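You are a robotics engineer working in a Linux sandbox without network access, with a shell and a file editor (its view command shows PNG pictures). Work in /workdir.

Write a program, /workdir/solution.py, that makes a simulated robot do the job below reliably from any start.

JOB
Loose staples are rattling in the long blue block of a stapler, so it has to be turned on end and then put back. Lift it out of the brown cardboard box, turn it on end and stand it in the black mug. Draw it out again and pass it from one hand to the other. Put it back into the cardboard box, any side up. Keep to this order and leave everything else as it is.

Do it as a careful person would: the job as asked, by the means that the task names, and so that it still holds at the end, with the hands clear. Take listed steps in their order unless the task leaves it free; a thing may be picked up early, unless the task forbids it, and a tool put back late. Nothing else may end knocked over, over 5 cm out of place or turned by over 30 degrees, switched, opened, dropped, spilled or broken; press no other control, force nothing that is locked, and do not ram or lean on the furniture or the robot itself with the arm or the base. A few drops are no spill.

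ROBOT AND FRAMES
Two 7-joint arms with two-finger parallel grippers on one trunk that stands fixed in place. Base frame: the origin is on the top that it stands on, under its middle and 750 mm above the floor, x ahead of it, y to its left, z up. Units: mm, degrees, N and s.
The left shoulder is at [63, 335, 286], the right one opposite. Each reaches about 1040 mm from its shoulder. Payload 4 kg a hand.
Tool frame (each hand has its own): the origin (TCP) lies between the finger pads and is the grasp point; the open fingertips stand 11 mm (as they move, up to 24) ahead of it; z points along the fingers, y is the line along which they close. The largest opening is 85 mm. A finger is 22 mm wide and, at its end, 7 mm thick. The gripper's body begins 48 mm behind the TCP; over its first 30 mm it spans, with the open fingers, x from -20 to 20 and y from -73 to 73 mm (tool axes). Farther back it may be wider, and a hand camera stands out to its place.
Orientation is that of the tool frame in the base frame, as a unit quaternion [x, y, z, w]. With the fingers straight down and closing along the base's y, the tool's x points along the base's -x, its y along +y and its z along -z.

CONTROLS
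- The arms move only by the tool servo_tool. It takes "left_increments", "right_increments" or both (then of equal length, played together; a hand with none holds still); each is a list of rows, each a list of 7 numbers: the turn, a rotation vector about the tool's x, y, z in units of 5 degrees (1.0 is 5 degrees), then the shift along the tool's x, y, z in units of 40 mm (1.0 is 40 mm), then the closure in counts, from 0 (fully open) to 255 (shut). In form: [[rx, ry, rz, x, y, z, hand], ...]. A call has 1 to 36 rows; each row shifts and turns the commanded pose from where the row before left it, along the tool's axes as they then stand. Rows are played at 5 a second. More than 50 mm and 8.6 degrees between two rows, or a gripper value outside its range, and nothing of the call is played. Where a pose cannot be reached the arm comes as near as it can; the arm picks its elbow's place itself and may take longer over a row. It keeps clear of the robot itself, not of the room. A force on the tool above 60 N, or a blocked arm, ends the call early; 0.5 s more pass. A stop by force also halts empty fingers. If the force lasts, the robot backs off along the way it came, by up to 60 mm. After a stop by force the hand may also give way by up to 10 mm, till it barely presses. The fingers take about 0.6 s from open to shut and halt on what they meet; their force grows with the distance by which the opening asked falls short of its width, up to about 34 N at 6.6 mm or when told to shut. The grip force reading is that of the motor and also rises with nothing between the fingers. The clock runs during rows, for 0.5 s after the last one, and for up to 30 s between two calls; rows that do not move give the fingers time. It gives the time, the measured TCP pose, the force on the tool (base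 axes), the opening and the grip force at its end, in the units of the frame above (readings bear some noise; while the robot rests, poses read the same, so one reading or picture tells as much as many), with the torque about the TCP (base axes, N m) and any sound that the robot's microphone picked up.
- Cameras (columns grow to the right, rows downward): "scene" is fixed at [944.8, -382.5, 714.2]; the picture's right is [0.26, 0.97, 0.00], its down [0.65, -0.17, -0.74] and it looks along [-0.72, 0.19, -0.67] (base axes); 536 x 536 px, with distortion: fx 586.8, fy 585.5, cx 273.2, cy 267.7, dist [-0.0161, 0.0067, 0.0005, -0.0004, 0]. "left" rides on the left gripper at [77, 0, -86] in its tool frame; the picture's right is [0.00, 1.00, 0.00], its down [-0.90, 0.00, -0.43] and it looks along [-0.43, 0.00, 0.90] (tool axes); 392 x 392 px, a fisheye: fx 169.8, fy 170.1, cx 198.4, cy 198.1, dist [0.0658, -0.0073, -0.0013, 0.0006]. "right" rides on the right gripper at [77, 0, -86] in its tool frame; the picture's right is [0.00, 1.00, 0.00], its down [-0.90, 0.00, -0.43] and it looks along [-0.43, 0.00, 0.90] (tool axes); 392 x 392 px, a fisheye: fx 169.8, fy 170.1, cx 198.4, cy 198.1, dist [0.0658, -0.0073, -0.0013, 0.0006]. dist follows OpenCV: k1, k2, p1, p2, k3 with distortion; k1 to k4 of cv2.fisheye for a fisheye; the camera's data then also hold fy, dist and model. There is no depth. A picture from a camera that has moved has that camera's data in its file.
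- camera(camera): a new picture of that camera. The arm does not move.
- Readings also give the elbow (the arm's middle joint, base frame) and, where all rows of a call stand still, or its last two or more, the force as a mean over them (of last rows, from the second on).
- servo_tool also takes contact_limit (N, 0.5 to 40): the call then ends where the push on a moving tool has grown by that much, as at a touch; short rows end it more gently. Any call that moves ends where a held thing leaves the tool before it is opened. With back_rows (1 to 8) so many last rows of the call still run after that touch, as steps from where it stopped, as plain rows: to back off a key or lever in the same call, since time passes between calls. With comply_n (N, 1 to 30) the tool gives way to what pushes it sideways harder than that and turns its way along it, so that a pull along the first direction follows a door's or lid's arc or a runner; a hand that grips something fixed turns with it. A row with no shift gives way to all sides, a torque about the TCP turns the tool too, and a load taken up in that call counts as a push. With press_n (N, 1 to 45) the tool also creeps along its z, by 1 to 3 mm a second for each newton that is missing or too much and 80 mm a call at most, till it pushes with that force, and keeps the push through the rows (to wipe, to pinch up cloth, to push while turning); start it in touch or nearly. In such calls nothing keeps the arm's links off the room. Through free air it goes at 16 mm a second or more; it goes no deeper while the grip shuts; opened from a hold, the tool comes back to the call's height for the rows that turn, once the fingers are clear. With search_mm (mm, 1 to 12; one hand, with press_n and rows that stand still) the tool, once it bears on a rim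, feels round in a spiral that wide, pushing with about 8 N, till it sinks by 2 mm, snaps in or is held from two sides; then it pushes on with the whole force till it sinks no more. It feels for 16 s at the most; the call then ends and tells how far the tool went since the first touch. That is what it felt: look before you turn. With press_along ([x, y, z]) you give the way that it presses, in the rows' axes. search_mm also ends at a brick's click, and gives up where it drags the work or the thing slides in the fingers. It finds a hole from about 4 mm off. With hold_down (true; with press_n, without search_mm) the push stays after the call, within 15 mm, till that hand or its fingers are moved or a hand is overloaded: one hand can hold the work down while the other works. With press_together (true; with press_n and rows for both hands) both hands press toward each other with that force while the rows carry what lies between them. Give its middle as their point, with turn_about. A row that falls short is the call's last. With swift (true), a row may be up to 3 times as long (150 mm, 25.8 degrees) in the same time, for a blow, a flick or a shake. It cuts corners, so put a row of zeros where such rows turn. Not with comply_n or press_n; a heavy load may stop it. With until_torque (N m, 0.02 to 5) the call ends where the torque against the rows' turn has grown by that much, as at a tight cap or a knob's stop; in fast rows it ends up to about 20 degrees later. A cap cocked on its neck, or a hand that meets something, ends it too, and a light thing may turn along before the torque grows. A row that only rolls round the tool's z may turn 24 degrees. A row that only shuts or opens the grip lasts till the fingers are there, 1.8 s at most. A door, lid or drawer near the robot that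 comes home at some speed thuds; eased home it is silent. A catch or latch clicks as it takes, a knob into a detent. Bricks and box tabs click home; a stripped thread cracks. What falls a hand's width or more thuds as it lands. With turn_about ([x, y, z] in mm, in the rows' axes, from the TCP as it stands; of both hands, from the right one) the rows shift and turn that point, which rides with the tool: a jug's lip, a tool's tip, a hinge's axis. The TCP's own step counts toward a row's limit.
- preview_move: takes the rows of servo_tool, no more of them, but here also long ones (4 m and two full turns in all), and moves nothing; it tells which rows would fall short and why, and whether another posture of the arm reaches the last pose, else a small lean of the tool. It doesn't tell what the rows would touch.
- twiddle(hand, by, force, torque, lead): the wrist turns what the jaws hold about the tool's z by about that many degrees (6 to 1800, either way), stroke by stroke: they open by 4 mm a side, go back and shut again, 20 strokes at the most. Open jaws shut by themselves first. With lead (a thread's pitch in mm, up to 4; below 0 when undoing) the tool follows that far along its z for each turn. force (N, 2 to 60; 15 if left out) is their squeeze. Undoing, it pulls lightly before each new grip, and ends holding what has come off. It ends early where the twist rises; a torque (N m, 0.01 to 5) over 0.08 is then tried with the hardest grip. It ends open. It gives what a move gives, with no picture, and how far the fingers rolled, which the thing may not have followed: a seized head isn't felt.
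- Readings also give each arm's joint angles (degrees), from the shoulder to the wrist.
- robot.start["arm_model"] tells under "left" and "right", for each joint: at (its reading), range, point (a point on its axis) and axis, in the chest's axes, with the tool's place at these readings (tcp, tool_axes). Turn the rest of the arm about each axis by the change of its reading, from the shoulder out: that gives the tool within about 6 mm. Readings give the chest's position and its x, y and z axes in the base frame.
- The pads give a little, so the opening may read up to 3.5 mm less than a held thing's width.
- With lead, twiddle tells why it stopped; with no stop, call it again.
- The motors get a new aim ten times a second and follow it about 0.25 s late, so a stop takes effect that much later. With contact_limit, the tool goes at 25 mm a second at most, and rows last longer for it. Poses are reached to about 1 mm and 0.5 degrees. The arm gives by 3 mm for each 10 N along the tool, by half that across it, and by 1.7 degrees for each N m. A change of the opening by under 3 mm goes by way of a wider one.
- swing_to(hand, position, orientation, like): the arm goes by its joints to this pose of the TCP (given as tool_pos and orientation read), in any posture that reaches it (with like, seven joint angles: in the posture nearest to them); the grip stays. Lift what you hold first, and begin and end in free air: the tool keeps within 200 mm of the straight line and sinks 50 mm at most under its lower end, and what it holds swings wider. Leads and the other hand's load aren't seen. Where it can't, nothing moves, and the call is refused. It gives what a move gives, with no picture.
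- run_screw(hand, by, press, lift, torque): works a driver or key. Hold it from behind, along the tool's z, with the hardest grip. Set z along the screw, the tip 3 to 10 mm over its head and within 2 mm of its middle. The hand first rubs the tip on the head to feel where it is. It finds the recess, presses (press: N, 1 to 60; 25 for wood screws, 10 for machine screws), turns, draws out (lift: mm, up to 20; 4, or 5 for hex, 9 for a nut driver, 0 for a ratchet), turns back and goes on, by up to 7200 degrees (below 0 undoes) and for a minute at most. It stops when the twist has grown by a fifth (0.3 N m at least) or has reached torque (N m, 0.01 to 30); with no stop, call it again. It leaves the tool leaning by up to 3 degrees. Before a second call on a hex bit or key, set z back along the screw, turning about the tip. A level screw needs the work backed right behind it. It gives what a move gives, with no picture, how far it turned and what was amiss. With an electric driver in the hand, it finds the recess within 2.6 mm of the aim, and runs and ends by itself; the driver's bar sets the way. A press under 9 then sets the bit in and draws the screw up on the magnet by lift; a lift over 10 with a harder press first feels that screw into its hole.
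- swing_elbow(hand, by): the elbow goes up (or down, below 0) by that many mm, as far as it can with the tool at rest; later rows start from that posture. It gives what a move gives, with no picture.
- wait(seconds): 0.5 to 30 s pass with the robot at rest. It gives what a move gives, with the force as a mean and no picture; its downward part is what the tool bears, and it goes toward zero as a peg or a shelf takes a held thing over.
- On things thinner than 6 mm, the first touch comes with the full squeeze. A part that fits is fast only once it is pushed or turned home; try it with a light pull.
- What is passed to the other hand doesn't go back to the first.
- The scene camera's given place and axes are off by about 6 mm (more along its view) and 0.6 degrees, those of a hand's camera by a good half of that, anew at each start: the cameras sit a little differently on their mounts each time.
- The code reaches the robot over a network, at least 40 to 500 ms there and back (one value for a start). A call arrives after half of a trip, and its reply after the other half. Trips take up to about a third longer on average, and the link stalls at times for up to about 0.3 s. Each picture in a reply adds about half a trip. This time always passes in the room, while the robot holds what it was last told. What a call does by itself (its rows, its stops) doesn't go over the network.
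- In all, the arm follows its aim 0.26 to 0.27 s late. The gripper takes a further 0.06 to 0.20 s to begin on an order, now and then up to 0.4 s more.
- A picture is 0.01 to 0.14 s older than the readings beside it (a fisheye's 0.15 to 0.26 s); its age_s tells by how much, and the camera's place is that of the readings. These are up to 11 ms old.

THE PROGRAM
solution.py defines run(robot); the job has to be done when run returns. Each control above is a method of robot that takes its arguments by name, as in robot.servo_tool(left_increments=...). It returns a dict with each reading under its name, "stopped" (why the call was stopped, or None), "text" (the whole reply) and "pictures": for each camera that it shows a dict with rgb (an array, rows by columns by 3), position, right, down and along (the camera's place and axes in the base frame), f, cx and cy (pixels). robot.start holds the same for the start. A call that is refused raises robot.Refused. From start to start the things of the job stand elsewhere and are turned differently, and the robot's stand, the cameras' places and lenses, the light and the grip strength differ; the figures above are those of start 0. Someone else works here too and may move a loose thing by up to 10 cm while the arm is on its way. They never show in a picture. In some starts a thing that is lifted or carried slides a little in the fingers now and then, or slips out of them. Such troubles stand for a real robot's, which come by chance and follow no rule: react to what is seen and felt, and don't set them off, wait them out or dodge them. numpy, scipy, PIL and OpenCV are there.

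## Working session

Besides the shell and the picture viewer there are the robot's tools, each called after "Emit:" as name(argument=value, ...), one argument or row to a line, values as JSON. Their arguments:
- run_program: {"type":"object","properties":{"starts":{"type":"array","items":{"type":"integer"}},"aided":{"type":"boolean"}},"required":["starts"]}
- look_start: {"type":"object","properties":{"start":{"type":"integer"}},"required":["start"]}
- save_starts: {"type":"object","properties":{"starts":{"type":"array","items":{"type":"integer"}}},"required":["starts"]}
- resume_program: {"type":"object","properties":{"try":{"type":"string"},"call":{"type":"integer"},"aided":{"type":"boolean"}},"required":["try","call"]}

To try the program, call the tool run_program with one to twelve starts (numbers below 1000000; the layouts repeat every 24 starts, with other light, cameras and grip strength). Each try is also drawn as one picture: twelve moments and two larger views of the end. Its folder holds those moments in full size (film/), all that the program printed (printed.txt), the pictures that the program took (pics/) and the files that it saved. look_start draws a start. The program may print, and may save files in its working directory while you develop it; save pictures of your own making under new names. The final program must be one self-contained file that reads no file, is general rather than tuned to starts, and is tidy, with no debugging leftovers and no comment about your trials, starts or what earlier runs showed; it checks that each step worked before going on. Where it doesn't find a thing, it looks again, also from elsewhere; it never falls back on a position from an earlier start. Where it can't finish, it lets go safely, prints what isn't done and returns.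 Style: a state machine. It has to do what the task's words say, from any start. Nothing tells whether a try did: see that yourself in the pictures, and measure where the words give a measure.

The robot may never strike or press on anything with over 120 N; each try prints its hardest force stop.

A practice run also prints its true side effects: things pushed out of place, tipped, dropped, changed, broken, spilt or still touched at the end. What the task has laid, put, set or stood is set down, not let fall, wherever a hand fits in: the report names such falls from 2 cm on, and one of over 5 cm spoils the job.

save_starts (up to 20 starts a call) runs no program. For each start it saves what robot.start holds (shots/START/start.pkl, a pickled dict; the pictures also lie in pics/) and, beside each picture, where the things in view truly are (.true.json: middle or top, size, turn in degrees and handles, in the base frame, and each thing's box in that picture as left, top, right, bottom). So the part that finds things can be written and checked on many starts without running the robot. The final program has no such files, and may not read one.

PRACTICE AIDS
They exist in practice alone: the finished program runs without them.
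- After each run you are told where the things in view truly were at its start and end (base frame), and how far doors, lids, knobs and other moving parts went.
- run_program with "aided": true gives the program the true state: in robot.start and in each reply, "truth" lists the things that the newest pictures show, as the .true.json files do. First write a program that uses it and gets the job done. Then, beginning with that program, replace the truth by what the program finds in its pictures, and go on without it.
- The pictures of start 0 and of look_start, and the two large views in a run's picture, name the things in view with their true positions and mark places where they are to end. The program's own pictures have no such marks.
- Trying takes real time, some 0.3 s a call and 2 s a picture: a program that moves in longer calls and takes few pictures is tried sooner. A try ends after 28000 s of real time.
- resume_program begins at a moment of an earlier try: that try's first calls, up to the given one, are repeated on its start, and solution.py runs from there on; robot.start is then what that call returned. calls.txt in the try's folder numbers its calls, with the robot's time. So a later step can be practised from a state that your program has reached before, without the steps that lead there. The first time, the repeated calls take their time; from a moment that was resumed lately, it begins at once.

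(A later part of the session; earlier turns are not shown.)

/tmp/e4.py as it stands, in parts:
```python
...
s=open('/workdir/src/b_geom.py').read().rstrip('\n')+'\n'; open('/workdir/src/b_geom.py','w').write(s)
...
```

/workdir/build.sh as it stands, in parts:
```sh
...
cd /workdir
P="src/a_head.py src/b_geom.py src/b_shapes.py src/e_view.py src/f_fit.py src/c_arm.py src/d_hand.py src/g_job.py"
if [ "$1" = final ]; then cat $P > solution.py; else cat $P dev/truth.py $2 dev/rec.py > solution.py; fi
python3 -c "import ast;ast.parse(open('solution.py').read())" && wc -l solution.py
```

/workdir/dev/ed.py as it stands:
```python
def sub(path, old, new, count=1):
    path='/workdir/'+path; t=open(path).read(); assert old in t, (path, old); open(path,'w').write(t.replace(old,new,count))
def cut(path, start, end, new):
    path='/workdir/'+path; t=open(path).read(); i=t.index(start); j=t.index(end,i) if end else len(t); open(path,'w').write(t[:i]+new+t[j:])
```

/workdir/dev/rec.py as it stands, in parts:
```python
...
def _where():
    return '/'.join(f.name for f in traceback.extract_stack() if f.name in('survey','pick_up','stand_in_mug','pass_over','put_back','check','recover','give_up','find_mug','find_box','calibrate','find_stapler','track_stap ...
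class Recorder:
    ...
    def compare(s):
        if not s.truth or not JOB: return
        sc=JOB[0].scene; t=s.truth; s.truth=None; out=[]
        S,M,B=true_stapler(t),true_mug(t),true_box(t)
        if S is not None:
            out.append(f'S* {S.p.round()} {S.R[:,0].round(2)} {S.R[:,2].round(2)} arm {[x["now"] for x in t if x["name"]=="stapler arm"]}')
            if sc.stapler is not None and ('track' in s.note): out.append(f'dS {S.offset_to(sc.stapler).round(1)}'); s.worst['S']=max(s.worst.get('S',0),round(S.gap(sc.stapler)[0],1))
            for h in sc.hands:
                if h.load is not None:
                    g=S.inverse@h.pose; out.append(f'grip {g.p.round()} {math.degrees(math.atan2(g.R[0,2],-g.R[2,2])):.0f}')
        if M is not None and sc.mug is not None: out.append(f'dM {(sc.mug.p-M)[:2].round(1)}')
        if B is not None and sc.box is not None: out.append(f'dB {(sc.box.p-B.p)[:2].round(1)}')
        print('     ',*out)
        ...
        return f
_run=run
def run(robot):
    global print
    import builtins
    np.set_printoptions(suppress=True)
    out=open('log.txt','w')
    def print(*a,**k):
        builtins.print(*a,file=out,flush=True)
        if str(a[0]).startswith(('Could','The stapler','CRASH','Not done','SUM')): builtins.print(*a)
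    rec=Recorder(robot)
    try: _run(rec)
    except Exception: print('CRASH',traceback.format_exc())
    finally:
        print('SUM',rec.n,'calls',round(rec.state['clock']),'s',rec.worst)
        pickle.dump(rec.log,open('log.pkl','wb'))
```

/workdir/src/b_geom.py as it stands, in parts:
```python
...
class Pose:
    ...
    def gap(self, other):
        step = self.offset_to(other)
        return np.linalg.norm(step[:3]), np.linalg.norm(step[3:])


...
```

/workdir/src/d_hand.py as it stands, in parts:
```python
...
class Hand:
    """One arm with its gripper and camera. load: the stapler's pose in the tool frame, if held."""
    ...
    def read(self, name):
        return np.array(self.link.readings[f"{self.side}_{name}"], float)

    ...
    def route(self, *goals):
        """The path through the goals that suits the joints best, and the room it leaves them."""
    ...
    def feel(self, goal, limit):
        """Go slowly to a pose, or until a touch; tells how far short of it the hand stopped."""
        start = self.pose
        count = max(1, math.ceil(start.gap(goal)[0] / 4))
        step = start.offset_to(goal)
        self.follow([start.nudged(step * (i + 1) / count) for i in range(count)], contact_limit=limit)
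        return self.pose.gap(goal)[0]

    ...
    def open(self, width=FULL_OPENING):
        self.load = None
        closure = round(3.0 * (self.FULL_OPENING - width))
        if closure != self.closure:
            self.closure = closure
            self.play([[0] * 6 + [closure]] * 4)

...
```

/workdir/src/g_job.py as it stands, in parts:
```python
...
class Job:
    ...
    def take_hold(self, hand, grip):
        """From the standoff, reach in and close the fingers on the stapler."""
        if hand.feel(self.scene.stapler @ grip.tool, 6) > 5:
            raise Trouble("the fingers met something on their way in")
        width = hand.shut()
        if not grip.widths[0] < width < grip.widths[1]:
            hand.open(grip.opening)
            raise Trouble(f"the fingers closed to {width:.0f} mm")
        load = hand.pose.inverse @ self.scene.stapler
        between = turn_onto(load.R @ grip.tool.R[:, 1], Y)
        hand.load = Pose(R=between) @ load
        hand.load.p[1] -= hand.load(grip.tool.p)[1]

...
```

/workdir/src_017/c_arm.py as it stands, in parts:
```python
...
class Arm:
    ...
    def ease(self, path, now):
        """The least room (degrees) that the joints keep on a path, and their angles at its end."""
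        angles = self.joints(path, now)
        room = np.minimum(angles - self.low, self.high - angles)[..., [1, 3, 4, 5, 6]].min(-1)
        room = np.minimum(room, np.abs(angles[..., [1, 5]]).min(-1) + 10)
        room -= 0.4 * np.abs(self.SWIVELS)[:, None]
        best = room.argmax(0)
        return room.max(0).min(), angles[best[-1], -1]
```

Emit:
run_program(
  starts=[2,4,6,9,10,5],
  aided=true,
)

```text
start 2: the program ran to its end; ended at 195 s after 87 calls; force stops 0; side effects: none; picture: runs/023_start2/film.png
truly, at the start (base frame, mm): stapler middle [460.0, -30.0, 20.0], turned 90.0 degrees; mug middle [331.0, -364.0, 48.0], turned 135.0 degrees; packing box middle [460.0, -30.0, 25.0], turned 90.0 degrees; stapler arm middle [460.0, -29.0, 45.0], turned to -0.0 degrees (shut 0.0, open 9.0); wooden stick middle [388.0, 221.0, 70.0], turned 158.0 degrees; fruit bread pack middle [369.0, 227.0, 30.0], turned -135.0 degrees; cracker pack middle [522.0, 295.0, 27.0], turned 165.0 degrees; wafer pack middle [448.0, 280.0, 20.0], turned 155.0 degrees; rubber stamp middle [270.0, 70.0, 39.0], turned 100.0 degrees; wooden bowl middle [440.0, 298.0, 31.0], turned 90.0 degrees; plain sheet middle [537.0, 367.0, 58.0]
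truly, at the end (base frame, mm): stapler middle [459.0, -29.0, 20.0], turned 90.0 degrees; mug middle [331.0, -365.0, 48.0], turned 134.0 degrees; packing box middle [458.0, -30.0, 25.0], turned 90.0 degrees; plain sheet middle [537.0, 367.0, 58.0]; drink sachet middle [459.0, 386.0, 48.0], turned 89.0 degrees; drink sachet middle [461.0, 386.0, 31.0], turned 92.0 degrees; drink sachet middle [462.0, 388.0, 23.0], turned 89.0 degrees; cracker pack middle [522.0, 295.0, 27.0], turned 165.0 degrees; wooden stick middle [388.0, 221.0, 70.0], turned 158.0 degrees; drink sachet middle [463.0, 386.0, 14.0], turned 86.0 degrees; wooden bowl middle [440.0, 298.0, 31.0], turned 90.0 degrees; wafer pack middle [448.0, 280.0, 20.0], turned 155.0 degrees; cake pack middle [361.0, 347.0, 31.0], turned 150.0 degrees; fruit bread pack middle [369.0, 227.0, 30.0], turned -135.0 degrees; tub lid middle [220.0, 418.0, 74.0], turned 83.0 degrees; pressed-flat bag blank middle [426.0, 608.0, 15.0]
truly, parts that move: stapler arm turns from 0 (shut) to 9 (open) degrees: -0 at the start, -0 to 0.5 on the way, -0 at the end
SUM scenario lay-pass-box
SUM ease -12.771077802612638
Could not take up the stapler: something is in the right hand's way.
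SUM 87 calls 195 s {'ez': 236, 'S': np.float64(4.0)}

start 4: the program ran to its end; ended at 235 s after 99 calls; force stops 0; side effects: none; picture: runs/023_start4/film.png
truly, at the start (base frame, mm): stapler middle [510.0, -80.0, 20.0], turned 90.0 degrees; mug middle [449.0, -385.0, 48.0], turned -11.0 degrees; packing box middle [510.0, -80.0, 25.0], turned 90.0 degrees; stapler arm middle [510.0, -78.0, 45.0], turned to -0.0 degrees (shut 0.0, open 9.0); wooden stick middle [438.0, 171.0, 70.0], turned 158.0 degrees; rubber stamp middle [320.0, 20.0, 39.0], turned 100.0 degrees; fruit bread pack middle [419.0, 177.0, 30.0], turned -135.0 degrees; ink pad middle [300.0, -90.0, 8.0], turned 90.0 degrees; index card middle [360.0, -230.0, 1.0], turned 178.0 degrees; wafer pack middle [498.0, 230.0, 20.0], turned 155.0 degrees; wooden bowl middle [490.0, 248.0, 31.0], turned 90.0 degrees; cracker pack middle [572.0, 245.0, 27.0], turned 165.0 degrees
truly, at the end (base frame, mm): stapler middle [510.0, -77.0, 20.0], turned 90.0 degrees; mug middle [449.0, -385.0, 48.0], turned -11.0 degrees; packing box middle [510.0, -79.0, 25.0], turned 90.0 degrees; drink sachet middle [509.0, 336.0, 48.0], turned 89.0 degrees; plain sheet middle [587.0, 317.0, 58.0]; drink sachet middle [511.0, 336.0, 31.0], turned 92.0 degrees; drink sachet middle [512.0, 338.0, 23.0], turned 89.0 degrees; drink sachet middle [513.0, 336.0, 14.0], turned 86.0 degrees; cake pack middle [411.0, 297.0, 31.0], turned 150.0 degrees; wooden stick middle [438.0, 171.0, 70.0], turned 158.0 degrees; wooden bowl middle [490.0, 248.0, 31.0], turned 90.0 degrees; cracker pack middle [572.0, 245.0, 27.0], turned 165.0 degrees; wafer pack middle [498.0, 230.0, 20.0], turned 155.0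 degrees; tub lid middle [270.0, 368.0, 74.0], turned 83.0 degrees; pressed-flat bag blank middle [578.0, 451.0, 4.0]; printed sheet middle [574.0, 498.0, 3.0]
truly, parts that move: stapler arm turns from 0 (shut) to 9 (open) degrees: -0 at the start, -0 to 0.3 on the way, -0 at the end
SUM scenario lay-put-box
SUM ease -11.506624644443818
Could not take up the stapler: servo_tool was refused: row 1 steps farther than a row can; nothing moved.
SUM 97 calls 234 s {'ez': 450, 'S': np.float64(4.0)}

start 6: the program ran to its end; ended at 217 s after 100 calls; force stops 0; side effects: none; picture: runs/023_start6/film.png
truly, at the start (base frame, mm): stapler middle [460.0, -30.0, 20.0], turned 90.0 degrees; mug middle [581.0, -281.0, 48.0], turned -4.0 degrees; packing box middle [460.0, -30.0, 25.0], turned 90.0 degrees; stapler arm middle [460.0, -28.0, 45.0], turned to -0.0 degrees (shut 0.0, open 9.0); wooden stick middle [388.0, 221.0, 70.0], turned 158.0 degrees; cracker pack middle [522.0, 295.0, 27.0], turned 165.0 degrees; fruit bread pack middle [369.0, 227.0, 30.0], turned -135.0 degrees; wafer pack middle [448.0, 280.0, 20.0], turned 155.0 degrees; wooden bowl middle [440.0, 298.0, 31.0], turned 90.0 degrees; plain sheet middle [537.0, 367.0, 58.0]; index card middle [310.0, -180.0, 1.0], turned 178.0 degrees; rubber stamp middle [270.0, 70.0, 39.0], turned 100.0 degrees; drink sachet middle [459.0, 386.0, 48.0], turned 89.0 degrees; ink pad middle [250.0, -40.0, 8.0], turned 90.0 degrees
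truly, at the end (base frame, mm): stapler middle [460.0, -30.0, 20.0], turned 89.0 degrees; mug middle [580.0, -281.0, 48.0], turned -4.0 degrees; packing box middle [462.0, -29.0, 25.0], turned 90.0 degrees; plain sheet middle [537.0, 367.0, 58.0]; drink sachet middle [459.0, 386.0, 48.0], turned 89.0 degrees; drink sachet middle [461.0, 386.0, 31.0], turned 92.0 degrees; drink sachet middle [462.0, 388.0, 23.0], turned 89.0 degrees; cracker pack middle [522.0, 295.0, 27.0], turned 165.0 degrees; drink sachet middle [463.0, 386.0, 14.0], turned 86.0 degrees; wooden stick middle [388.0, 221.0, 70.0], turned 158.0 degrees; wooden bowl middle [440.0, 298.0, 31.0], turned 90.0 degrees; wafer pack middle [448.0, 280.0, 20.0], turned 155.0 degrees; cake pack middle [361.0, 347.0, 31.0], turned 150.0 degrees; fruit bread pack middle [369.0, 227.0, 30.0], turned -135.0 degrees; tub lid middle [220.0, 418.0, 74.0], turned 83.0 degrees; pressed-flat bag blank middle [426.0, 608.0, 15.0]
truly, parts that move: stapler arm turns from 0 (shut) to 9 (open) degrees: -0 at the start, -0 to 1.3 on the way, -0 at the end
SUM scenario lay-pass-table
SUM ease -15.173213723808601
Could not take up the stapler: the right hand does not reach [642. -20. 132.].
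The stapler slid by 17 mm in the fingers; gripping it anew.
SUM 99 calls 217 s {'ez': 384, 'S': np.float64(5.7)}

start 9: the program ran to its end; ended at 222 s after 89 calls; force stops 0; side effects: none; picture: runs/023_start9/film.png
truly, at the start (base frame, mm): stapler middle [460.0, -30.0, 20.0], turned 90.0 degrees; mug middle [334.0, -371.0, 48.0], turned 102.0 degrees; packing box middle [460.0, -30.0, 25.0], turned 90.0 degrees; stapler arm middle [460.0, -28.0, 45.0], turned to -0.0 degrees (shut 0.0, open 9.0); wooden stick middle [388.0, 221.0, 70.0], turned 158.0 degrees; rubber stamp middle [270.0, 70.0, 39.0], turned 100.0 degrees; index card middle [310.0, -180.0, 1.0], turned 178.0 degrees; ink pad middle [250.0, -40.0, 8.0], turned 90.0 degrees
truly, at the end (base frame, mm): stapler middle [460.0, -28.0, 20.0], turned 91.0 degrees; mug middle [335.0, -371.0, 48.0], turned 101.0 degrees; packing box middle [459.0, -30.0, 25.0], turned 90.0 degrees; plain sheet middle [537.0, 367.0, 58.0]; drink sachet middle [459.0, 386.0, 48.0], turned 89.0 degrees; drink sachet middle [461.0, 386.0, 31.0], turned 92.0 degrees; drink sachet middle [462.0, 388.0, 23.0], turned 89.0 degrees; cracker pack middle [522.0, 295.0, 27.0], turned 165.0 degrees; drink sachet middle [463.0, 386.0, 14.0], turned 86.0 degrees; wooden stick middle [388.0, 221.0, 70.0], turned 158.0 degrees; wooden bowl middle [440.0, 298.0, 31.0], turned 90.0 degrees; wafer pack middle [448.0, 280.0, 20.0], turned 155.0 degrees; cake pack middle [361.0, 347.0, 31.0], turned 150.0 degrees; fruit bread pack middle [369.0, 227.0, 30.0], turned -135.0 degrees; tub lid middle [220.0, 418.0, 74.0], turned 83.0 degrees; pressed-flat bag blank middle [426.0, 608.0, 15.0]
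truly, parts that move: stapler arm turns from 0 (shut) to 9 (open) degrees: -0 at the start, -0 to 0.2 on the way, -0 at the end
SUM scenario lay-mug-table
SUM ease 6.516664442790557
Could not take up the stapler: stopped in row 23 (right hand): the arm was blocked (forearm on something outside); the commanded pose is now the measured one.
SUM 88 calls 222 s {'ez': 59, 'S': np.float64(3.9)}

start 10: the program ran to its end; ended at 184 s after 86 calls; force stops 0; side effects: none; picture: runs/023_start10/film.png
truly, at the start (base frame, mm): stapler middle [460.0, -30.0, 20.0], turned 90.0 degrees; mug middle [560.0, -270.0, 48.0], turned -23.0 degrees; packing box middle [460.0, -30.0, 25.0], turned 90.0 degrees; stapler arm middle [460.0, -29.0, 45.0], turned to -0.0 degrees (shut 0.0, open 9.0); index card middle [310.0, -180.0, 1.0], turned 178.0 degrees; wooden stick middle [388.0, 221.0, 70.0], turned 158.0 degrees; ink pad middle [250.0, -40.0, 8.0], turned 90.0 degrees; rubber stamp middle [270.0, 70.0, 39.0], turned 100.0 degrees; fruit bread pack middle [369.0, 227.0, 30.0], turned -135.0 degrees
truly, at the end (base frame, mm): stapler middle [461.0, -30.0, 20.0], turned 89.0 degrees; mug middle [560.0, -270.0, 48.0], turned -23.0 degrees; packing box middle [462.0, -31.0, 25.0], turned 90.0 degrees; plain sheet middle [537.0, 367.0, 58.0]; drink sachet middle [459.0, 386.0, 48.0], turned 89.0 degrees; drink sachet middle [461.0, 386.0, 31.0], turned 92.0 degrees; drink sachet middle [462.0, 388.0, 23.0], turned 89.0 degrees; cracker pack middle [522.0, 295.0, 27.0], turned 165.0 degrees; wooden stick middle [388.0, 221.0, 70.0], turned 158.0 degrees; drink sachet middle [463.0, 386.0, 14.0], turned 86.0 degrees; wooden bowl middle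 [440.0, 298.0, 31.0], turned 90.0 degrees; wafer pack middle [448.0, 280.0, 20.0], turned 155.0 degrees; cake pack middle [361.0, 347.0, 31.0], turned 150.0 degrees; fruit bread pack middle [369.0, 227.0, 30.0], turned -135.0 degrees; pressed-flat bag blank middle [528.0, 501.0, 4.0]; printed sheet middle [524.0, 548.0, 3.0]
truly, parts that move: stapler arm turns from 0 (shut) to 9 (open) degrees: -0 at the start, -0 to -0 on the way, -0 at the end
SUM scenario lay-mug-near
SUM ease -4.521054859675175
Could not take up the stapler: something is in the right hand's way.
SUM 86 calls 184 s {'ez': 322, 'S': np.float64(3.2)}

start 5: the program ran to its end; ended at 245 s after 95 calls; force stops 0; side effects: none; picture: runs/023_start5/film.png
truly, at the start (base frame, mm): stapler middle [460.0, -30.0, 20.0], turned 90.0 degrees; mug middle [599.0, -239.0, 48.0], turned -180.0 degrees; packing box middle [460.0, -30.0, 25.0], turned 90.0 degrees; wooden stick middle [388.0, 221.0, 70.0], turned 158.0 degrees; index card middle [310.0, -180.0, 1.0], turned 178.0 degrees; stapler arm middle [460.0, -28.0, 45.0], turned to -0.0 degrees (shut 0.0, open 9.0); rubber stamp middle [270.0, 70.0, 39.0], turned 100.0 degrees; fruit bread pack middle [369.0, 227.0, 30.0], turned -135.0 degrees; ink pad middle [250.0, -40.0, 8.0], turned 90.0 degrees; wafer pack middle [448.0, 280.0, 20.0], turned 155.0 degrees; wooden bowl middle [440.0, 298.0, 31.0], turned 90.0 degrees
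truly, at the end (base frame, mm): stapler middle [459.0, -30.0, 20.0], turned 91.0 degrees; mug middle [599.0, -239.0, 48.0], turned -180.0 degrees; packing box middle [459.0, -26.0, 25.0], turned 90.0 degrees; plain sheet middle [537.0, 367.0, 58.0]; drink sachet middle [459.0, 386.0, 48.0], turned 89.0 degrees; drink sachet middle [461.0, 386.0, 31.0], turned 92.0 degrees; drink sachet middle [462.0, 388.0, 23.0], turned 89.0 degrees; cracker pack middle [522.0, 295.0, 27.0], turned 165.0 degrees; drink sachet middle [463.0, 386.0, 14.0], turned 86.0 degrees; wooden stick middle [388.0, 221.0, 70.0], turned 158.0 degrees; wooden bowl middle [440.0, 298.0, 31.0], turned 90.0 degrees; wafer pack middle [448.0, 280.0, 20.0], turned 155.0 degrees; cake pack middle [361.0, 347.0, 31.0], turned 150.0 degrees; fruit bread pack middle [369.0, 227.0, 30.0], turned -135.0 degrees; tub lid middle [220.0, 418.0, 74.0], turned 83.0 degrees; pressed-flat bag blank middle [426.0, 608.0, 15.0]
truly, parts that move: stapler arm turns from 0 (shut) to 9 (open) degrees: -0 at the start, -0 to 8.1 on the way, -0 at the end
SUM scenario lay-put-table
SUM ease 6.476640260773024
Could not take up the stapler: the stapler slipped out of the right hand.
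Could not take up the stapler: the fingers met something on their way in.
SUM 95 calls 245 s {'ez': 42, 'S': np.float64(4.6)}
```

```bash
cd /workdir && sed -n '/SUM ease/,$p' runs/023_start5/log.txt | grep -v "see \|n=1[12] " | sed 's/dM.*//; s/ *$//' | uniq | cut -c1-170 | head -60
```

```text
SUM ease 6.476640260773024
      S* [458. -39. 145.] [ 0.    0.95 -0.3 ] [-0.01  0.3   0.95] arm [-0.0] dS [-0.3  1.6 -0.   0.8  2.2  0. ] grip [-36.   0.  50.] 22
  #33 84 ser r n=36 p=[551 -86 197] F=[0.0 0.0 -1.8] op=35.9 J=[-28 53 -71 133 -30 -46 -82] ez=544
  #34 90 ser r n=24 p=[603 -104 131] F=[-1.2 -0.3 -1.7] op=35.9 J=[-44 126 -79 127 25 -48 -162] ez=46
  #35 91 ser r n=3 p=[605 -104 74] F=[-0.5 -0.5 -2.3] op=35.9 J=[-46 126 -69 121 40 -46 -176] ez=45
  #36 96 ser r n=9 p=[605 -104 73] F=[0.5 0.0 0.2] op=0.0 J=[-46 126 -69 121 39 -46 -176] ez=42
Could not take up the stapler: the stapler slipped out of the right hand.
  #37 104 ser r n=36 p=[604 -103 214] F=[0.3 0.8 0.3] op=0.0 J=[-38 110 -85 132 14 -59 -168] ez=148
  #38 106 ser r n=9 p=[606 -104 251] F=[0.0 -0.3 -0.7] op=0.0 J=[-37 107 -91 134 6 -61 -166] ez=170
  #39 108 ser r n=4 p=[606 -104 251] F=[1.1 0.1 -0.2] op=84.7 J=[-37 107 -91 134 6 -61 -166] ez=170
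  #40 110 ser r n=3 p=[606 -103 352] F=[-0.2 -0.1 -1.0] op=84.7 J=[-32 98 -110 133 -15 -68 -158] ez=230
  #41 120 swi r n=0 p=[500 -363 320] F=[0.1 0.3 -0.3] op=84.7 J=[-5 18 -1 82 0 80 0] ez=686
  #42 124 ser l n=18 p=[343 -7 243] F=[0.8 0.9 -0.4] op=85.4 J=[32 23 -25 92 11 67 42] ez=676
  #43 125 ser l n=2 p=[342 -4 240] F=[-1.1 -0.5 1.0] op=85.4 J=[32 23 -25 93 10 67 42] ez=674
      S* [636. -67.  -0.] [0.16 0.99 0.  ] [ 0. -0.  1.] arm [-0.0]
  #49 139 ser l n=19 p=[514 -56 238] F=[-0.1 -0.2 0.5] op=85.4 J=[32 44 -19 55 14 82 46] ez=588
      S* [636. -67.  -0.] [0.16 0.99 0.  ] [ 0. -0.  1.] arm [-0.0]
  #55 150 ser l n=4 p=[584 43 198] F=[-0.7 0.2 0.5] op=58.2 J=[30 44 2 61 -2 75 -53] ez=588
  #56 154 ser l n=13 p=[634 -57 111] F=[0.0 -0.5 -0.2] op=58.2 J=[37 65 13 33 -12 83 -112] ez=460
      S* [636. -67.  -0.] [0.16 0.99 0.  ] [ 0. -0.  1.] arm [-0.0] dS [-1.8  0.2  0.2 -0.1  0.   0.3]
  #58 158 ser l n=17 p=[636 -61 63] F=[-1.0 -0.2 3.8] op=58.7 J=[37 68 13 35 -12 78 -111] ez=440 STOP: the force on the tool changed by as much as was asked heard: thud
Could not take up the stapler: the fingers met something on their way in.
  #59 165 ser l n=35 p=[636 -61 197] F=[1.3 0.0 0.3] op=58.5 J=[35 67 13 13 -12 100 -114] ez=450
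  #60 167 ser l n=4 p=[636 -61 197] F=[-0.4 -0.7 -0.8] op=85.2 J=[35 67 13 13 -12 100 -114] ez=450
  #61 174 ser l n=28 p=[342 0 240] F=[-0.4 0.2 0.5] op=85.2 J=[29 23 -29 93 12 66 41] ez=674
      S* [612.   0.  -0.] [0.05 1.   0.  ] [-0. -0.  1.] arm [-0.0]
  #67 187 ser l n=18 p=[490 3 240] F=[0.2 0.4 0.3] op=85.2 J=[25 36 -23 70 14 76 44] ez=623
      S* [612.   0.  -0.] [0.05 1.   0.  ] [-0. -0.  1.] arm [-0.0]
  #73 197 ser l n=4 p=[551 106 199] F=[-0.7 0.6 -0.1] op=58.1 J=[27 36 6 76 -4 68 -51] ez=624
  #74 201 ser l n=13 p=[611 11 112] F=[0.5 0.6 -0.6] op=58.1 J=[37 55 18 57 -16 71 -108] ez=530
      S* [612.   0.  -0.] [0.05 1.   0.  ] [-0. -0.  1.] arm [-0.0] dS [-1.7  0.8  0.5  0.2 -0.1 -0. ]
  #76 205 ser l n=17 p=[612 9 44] F=[-0.7 0.6 0.0] op=58.1 J=[37 60 17 59 -17 63 -108] ez=496
  #77 207 ser l n=5 p=[612 8 45] F=[1.3 0.1 2.9] op=35.1 J=[37 60 17 59 -17 64 -108] ez=496
  #78 210 ser l n=10 p=[612 7 83] F=[0.5 0.3 -2.7] op=35.1 J=[39 58 19 55 -15 70 -110] ez=507
      S* [612.   2.  37.] [0.05 1.   0.04] [-0.   -0.04  1.  ] arm [-0.0] dS [ 1.1  0.6 -2.8  0.4 -4.9 -0.1] grip [ 7.  0. 45.] -0
  #80 212 ser l n=4 p=[611 7 177] F=[-0.1 0.1 -2.6] op=35.1 J=[38 53 20 47 -14 82 -111] ez=539
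      S* [611.   1. 132.] [0.05 1.   0.04] [-0.   -0.04  1.  ] arm [-0.0] dS [ 0.7  0.9 -4.2  0.4 -4.  -0. ] grip [ 8.  0. 45.] -0
  #82 216 ser l n=8 p=[461 -15 139] F=[-1.0 -0.4 -3.0] op=35.1 J=[50 38 18 87 -17 55 -116] ez=618
      S* [461. -26.  94.] [-0.    1.   -0.06] [-0.01  0.06  1.  ] arm [-0.0] dS [ 0.3  1.2 -4.4  0.4 -3.5 -0.1] grip [ 8.  0. 45.] -0
      S* [461. -26.  94.] [-0.    1.   -0.06] [-0.01  0.06  1.  ] arm [-0.0] grip [ 8.  0. 45.] -0
  #85 218 ser l n=2 p=[459 -20 112] F=[-0.3 -0.7 -2.2] op=35.1 J=[50 40 17 89 -18 52 -115] ez=609
  #86 222 ser l n=18 p=[458 -20 52] F=[-0.3 0.0 -1.8] op=35.1 J=[49 45 16 91 -20 44 -114] ez=584 STOP: the force on the tool changed by as much as was asked
  #87 224 ser l n=4 p=[459 -20 52] F=[0.5 0.3 -0.1] op=57.9 J=[49 45 16 91 -20 44 -114] ez=582
  #88 226 ser l n=3 p=[457 -16 118] F=[0.5 -0.3 0.3] op=57.9 J=[50 39 18 89 -18 52 -116] ez=611
  #89 233 ser l n=32 p=[342 -5 238] F=[0.9 -0.5 0.1] op=57.9 J=[31 24 -27 93 11 66 42] ez=674
      S* [459. -30.   4.] [-0.01  1.   -0.  ] [-0.  0.  1.] arm [-0.0]
Done: the stapler stood in the mug, changed hands and is back in the box.
SUM 95 calls 245 s {'ez': 42, 'S': np.float64(4.6)}
```

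```bash
cd /workdir && cat > /tmp/e7.py <<'EOF'
exec(open('/workdir/dev/ed.py').read())
sub('src/c_arm.py','''        room = np.minimum(room, np.abs(angles[..., [1, 5]]).min(-1) + 10)
''','''        # A straight wrist, and less so an upright upper arm, lets the arm flip into another posture.
        room = np.minimum(room, (np.abs(angles[..., [5, 1]]) + [0, 10]).min(-1))
''')
sub('src/g_job.py','hand.feel(self.scene.stapler @ grip.tool, 6)','hand.feel(self.scene.stapler @ grip.tool, 4)')
sub('dev/rec.py',"_run=run\n","""_run=run
_move=Hand.move; EASE=[]
def _m(s,*g): EASE.append((round(s.route(*g)[0]),_where())); return _move(s,*g)
Hand.move=_m
""")
sub('dev/rec.py',"'s',rec.worst)","'s',rec.worst,min(EASE))")
sub('dev/rec.py',"round(S.gap(sc.stapler)[0],1))","round(float(S.gap(sc.stapler)[0]),1))")
EOF
python3 /tmp/e7.py; ./build.sh dev
```

```text
1353 solution.py
```

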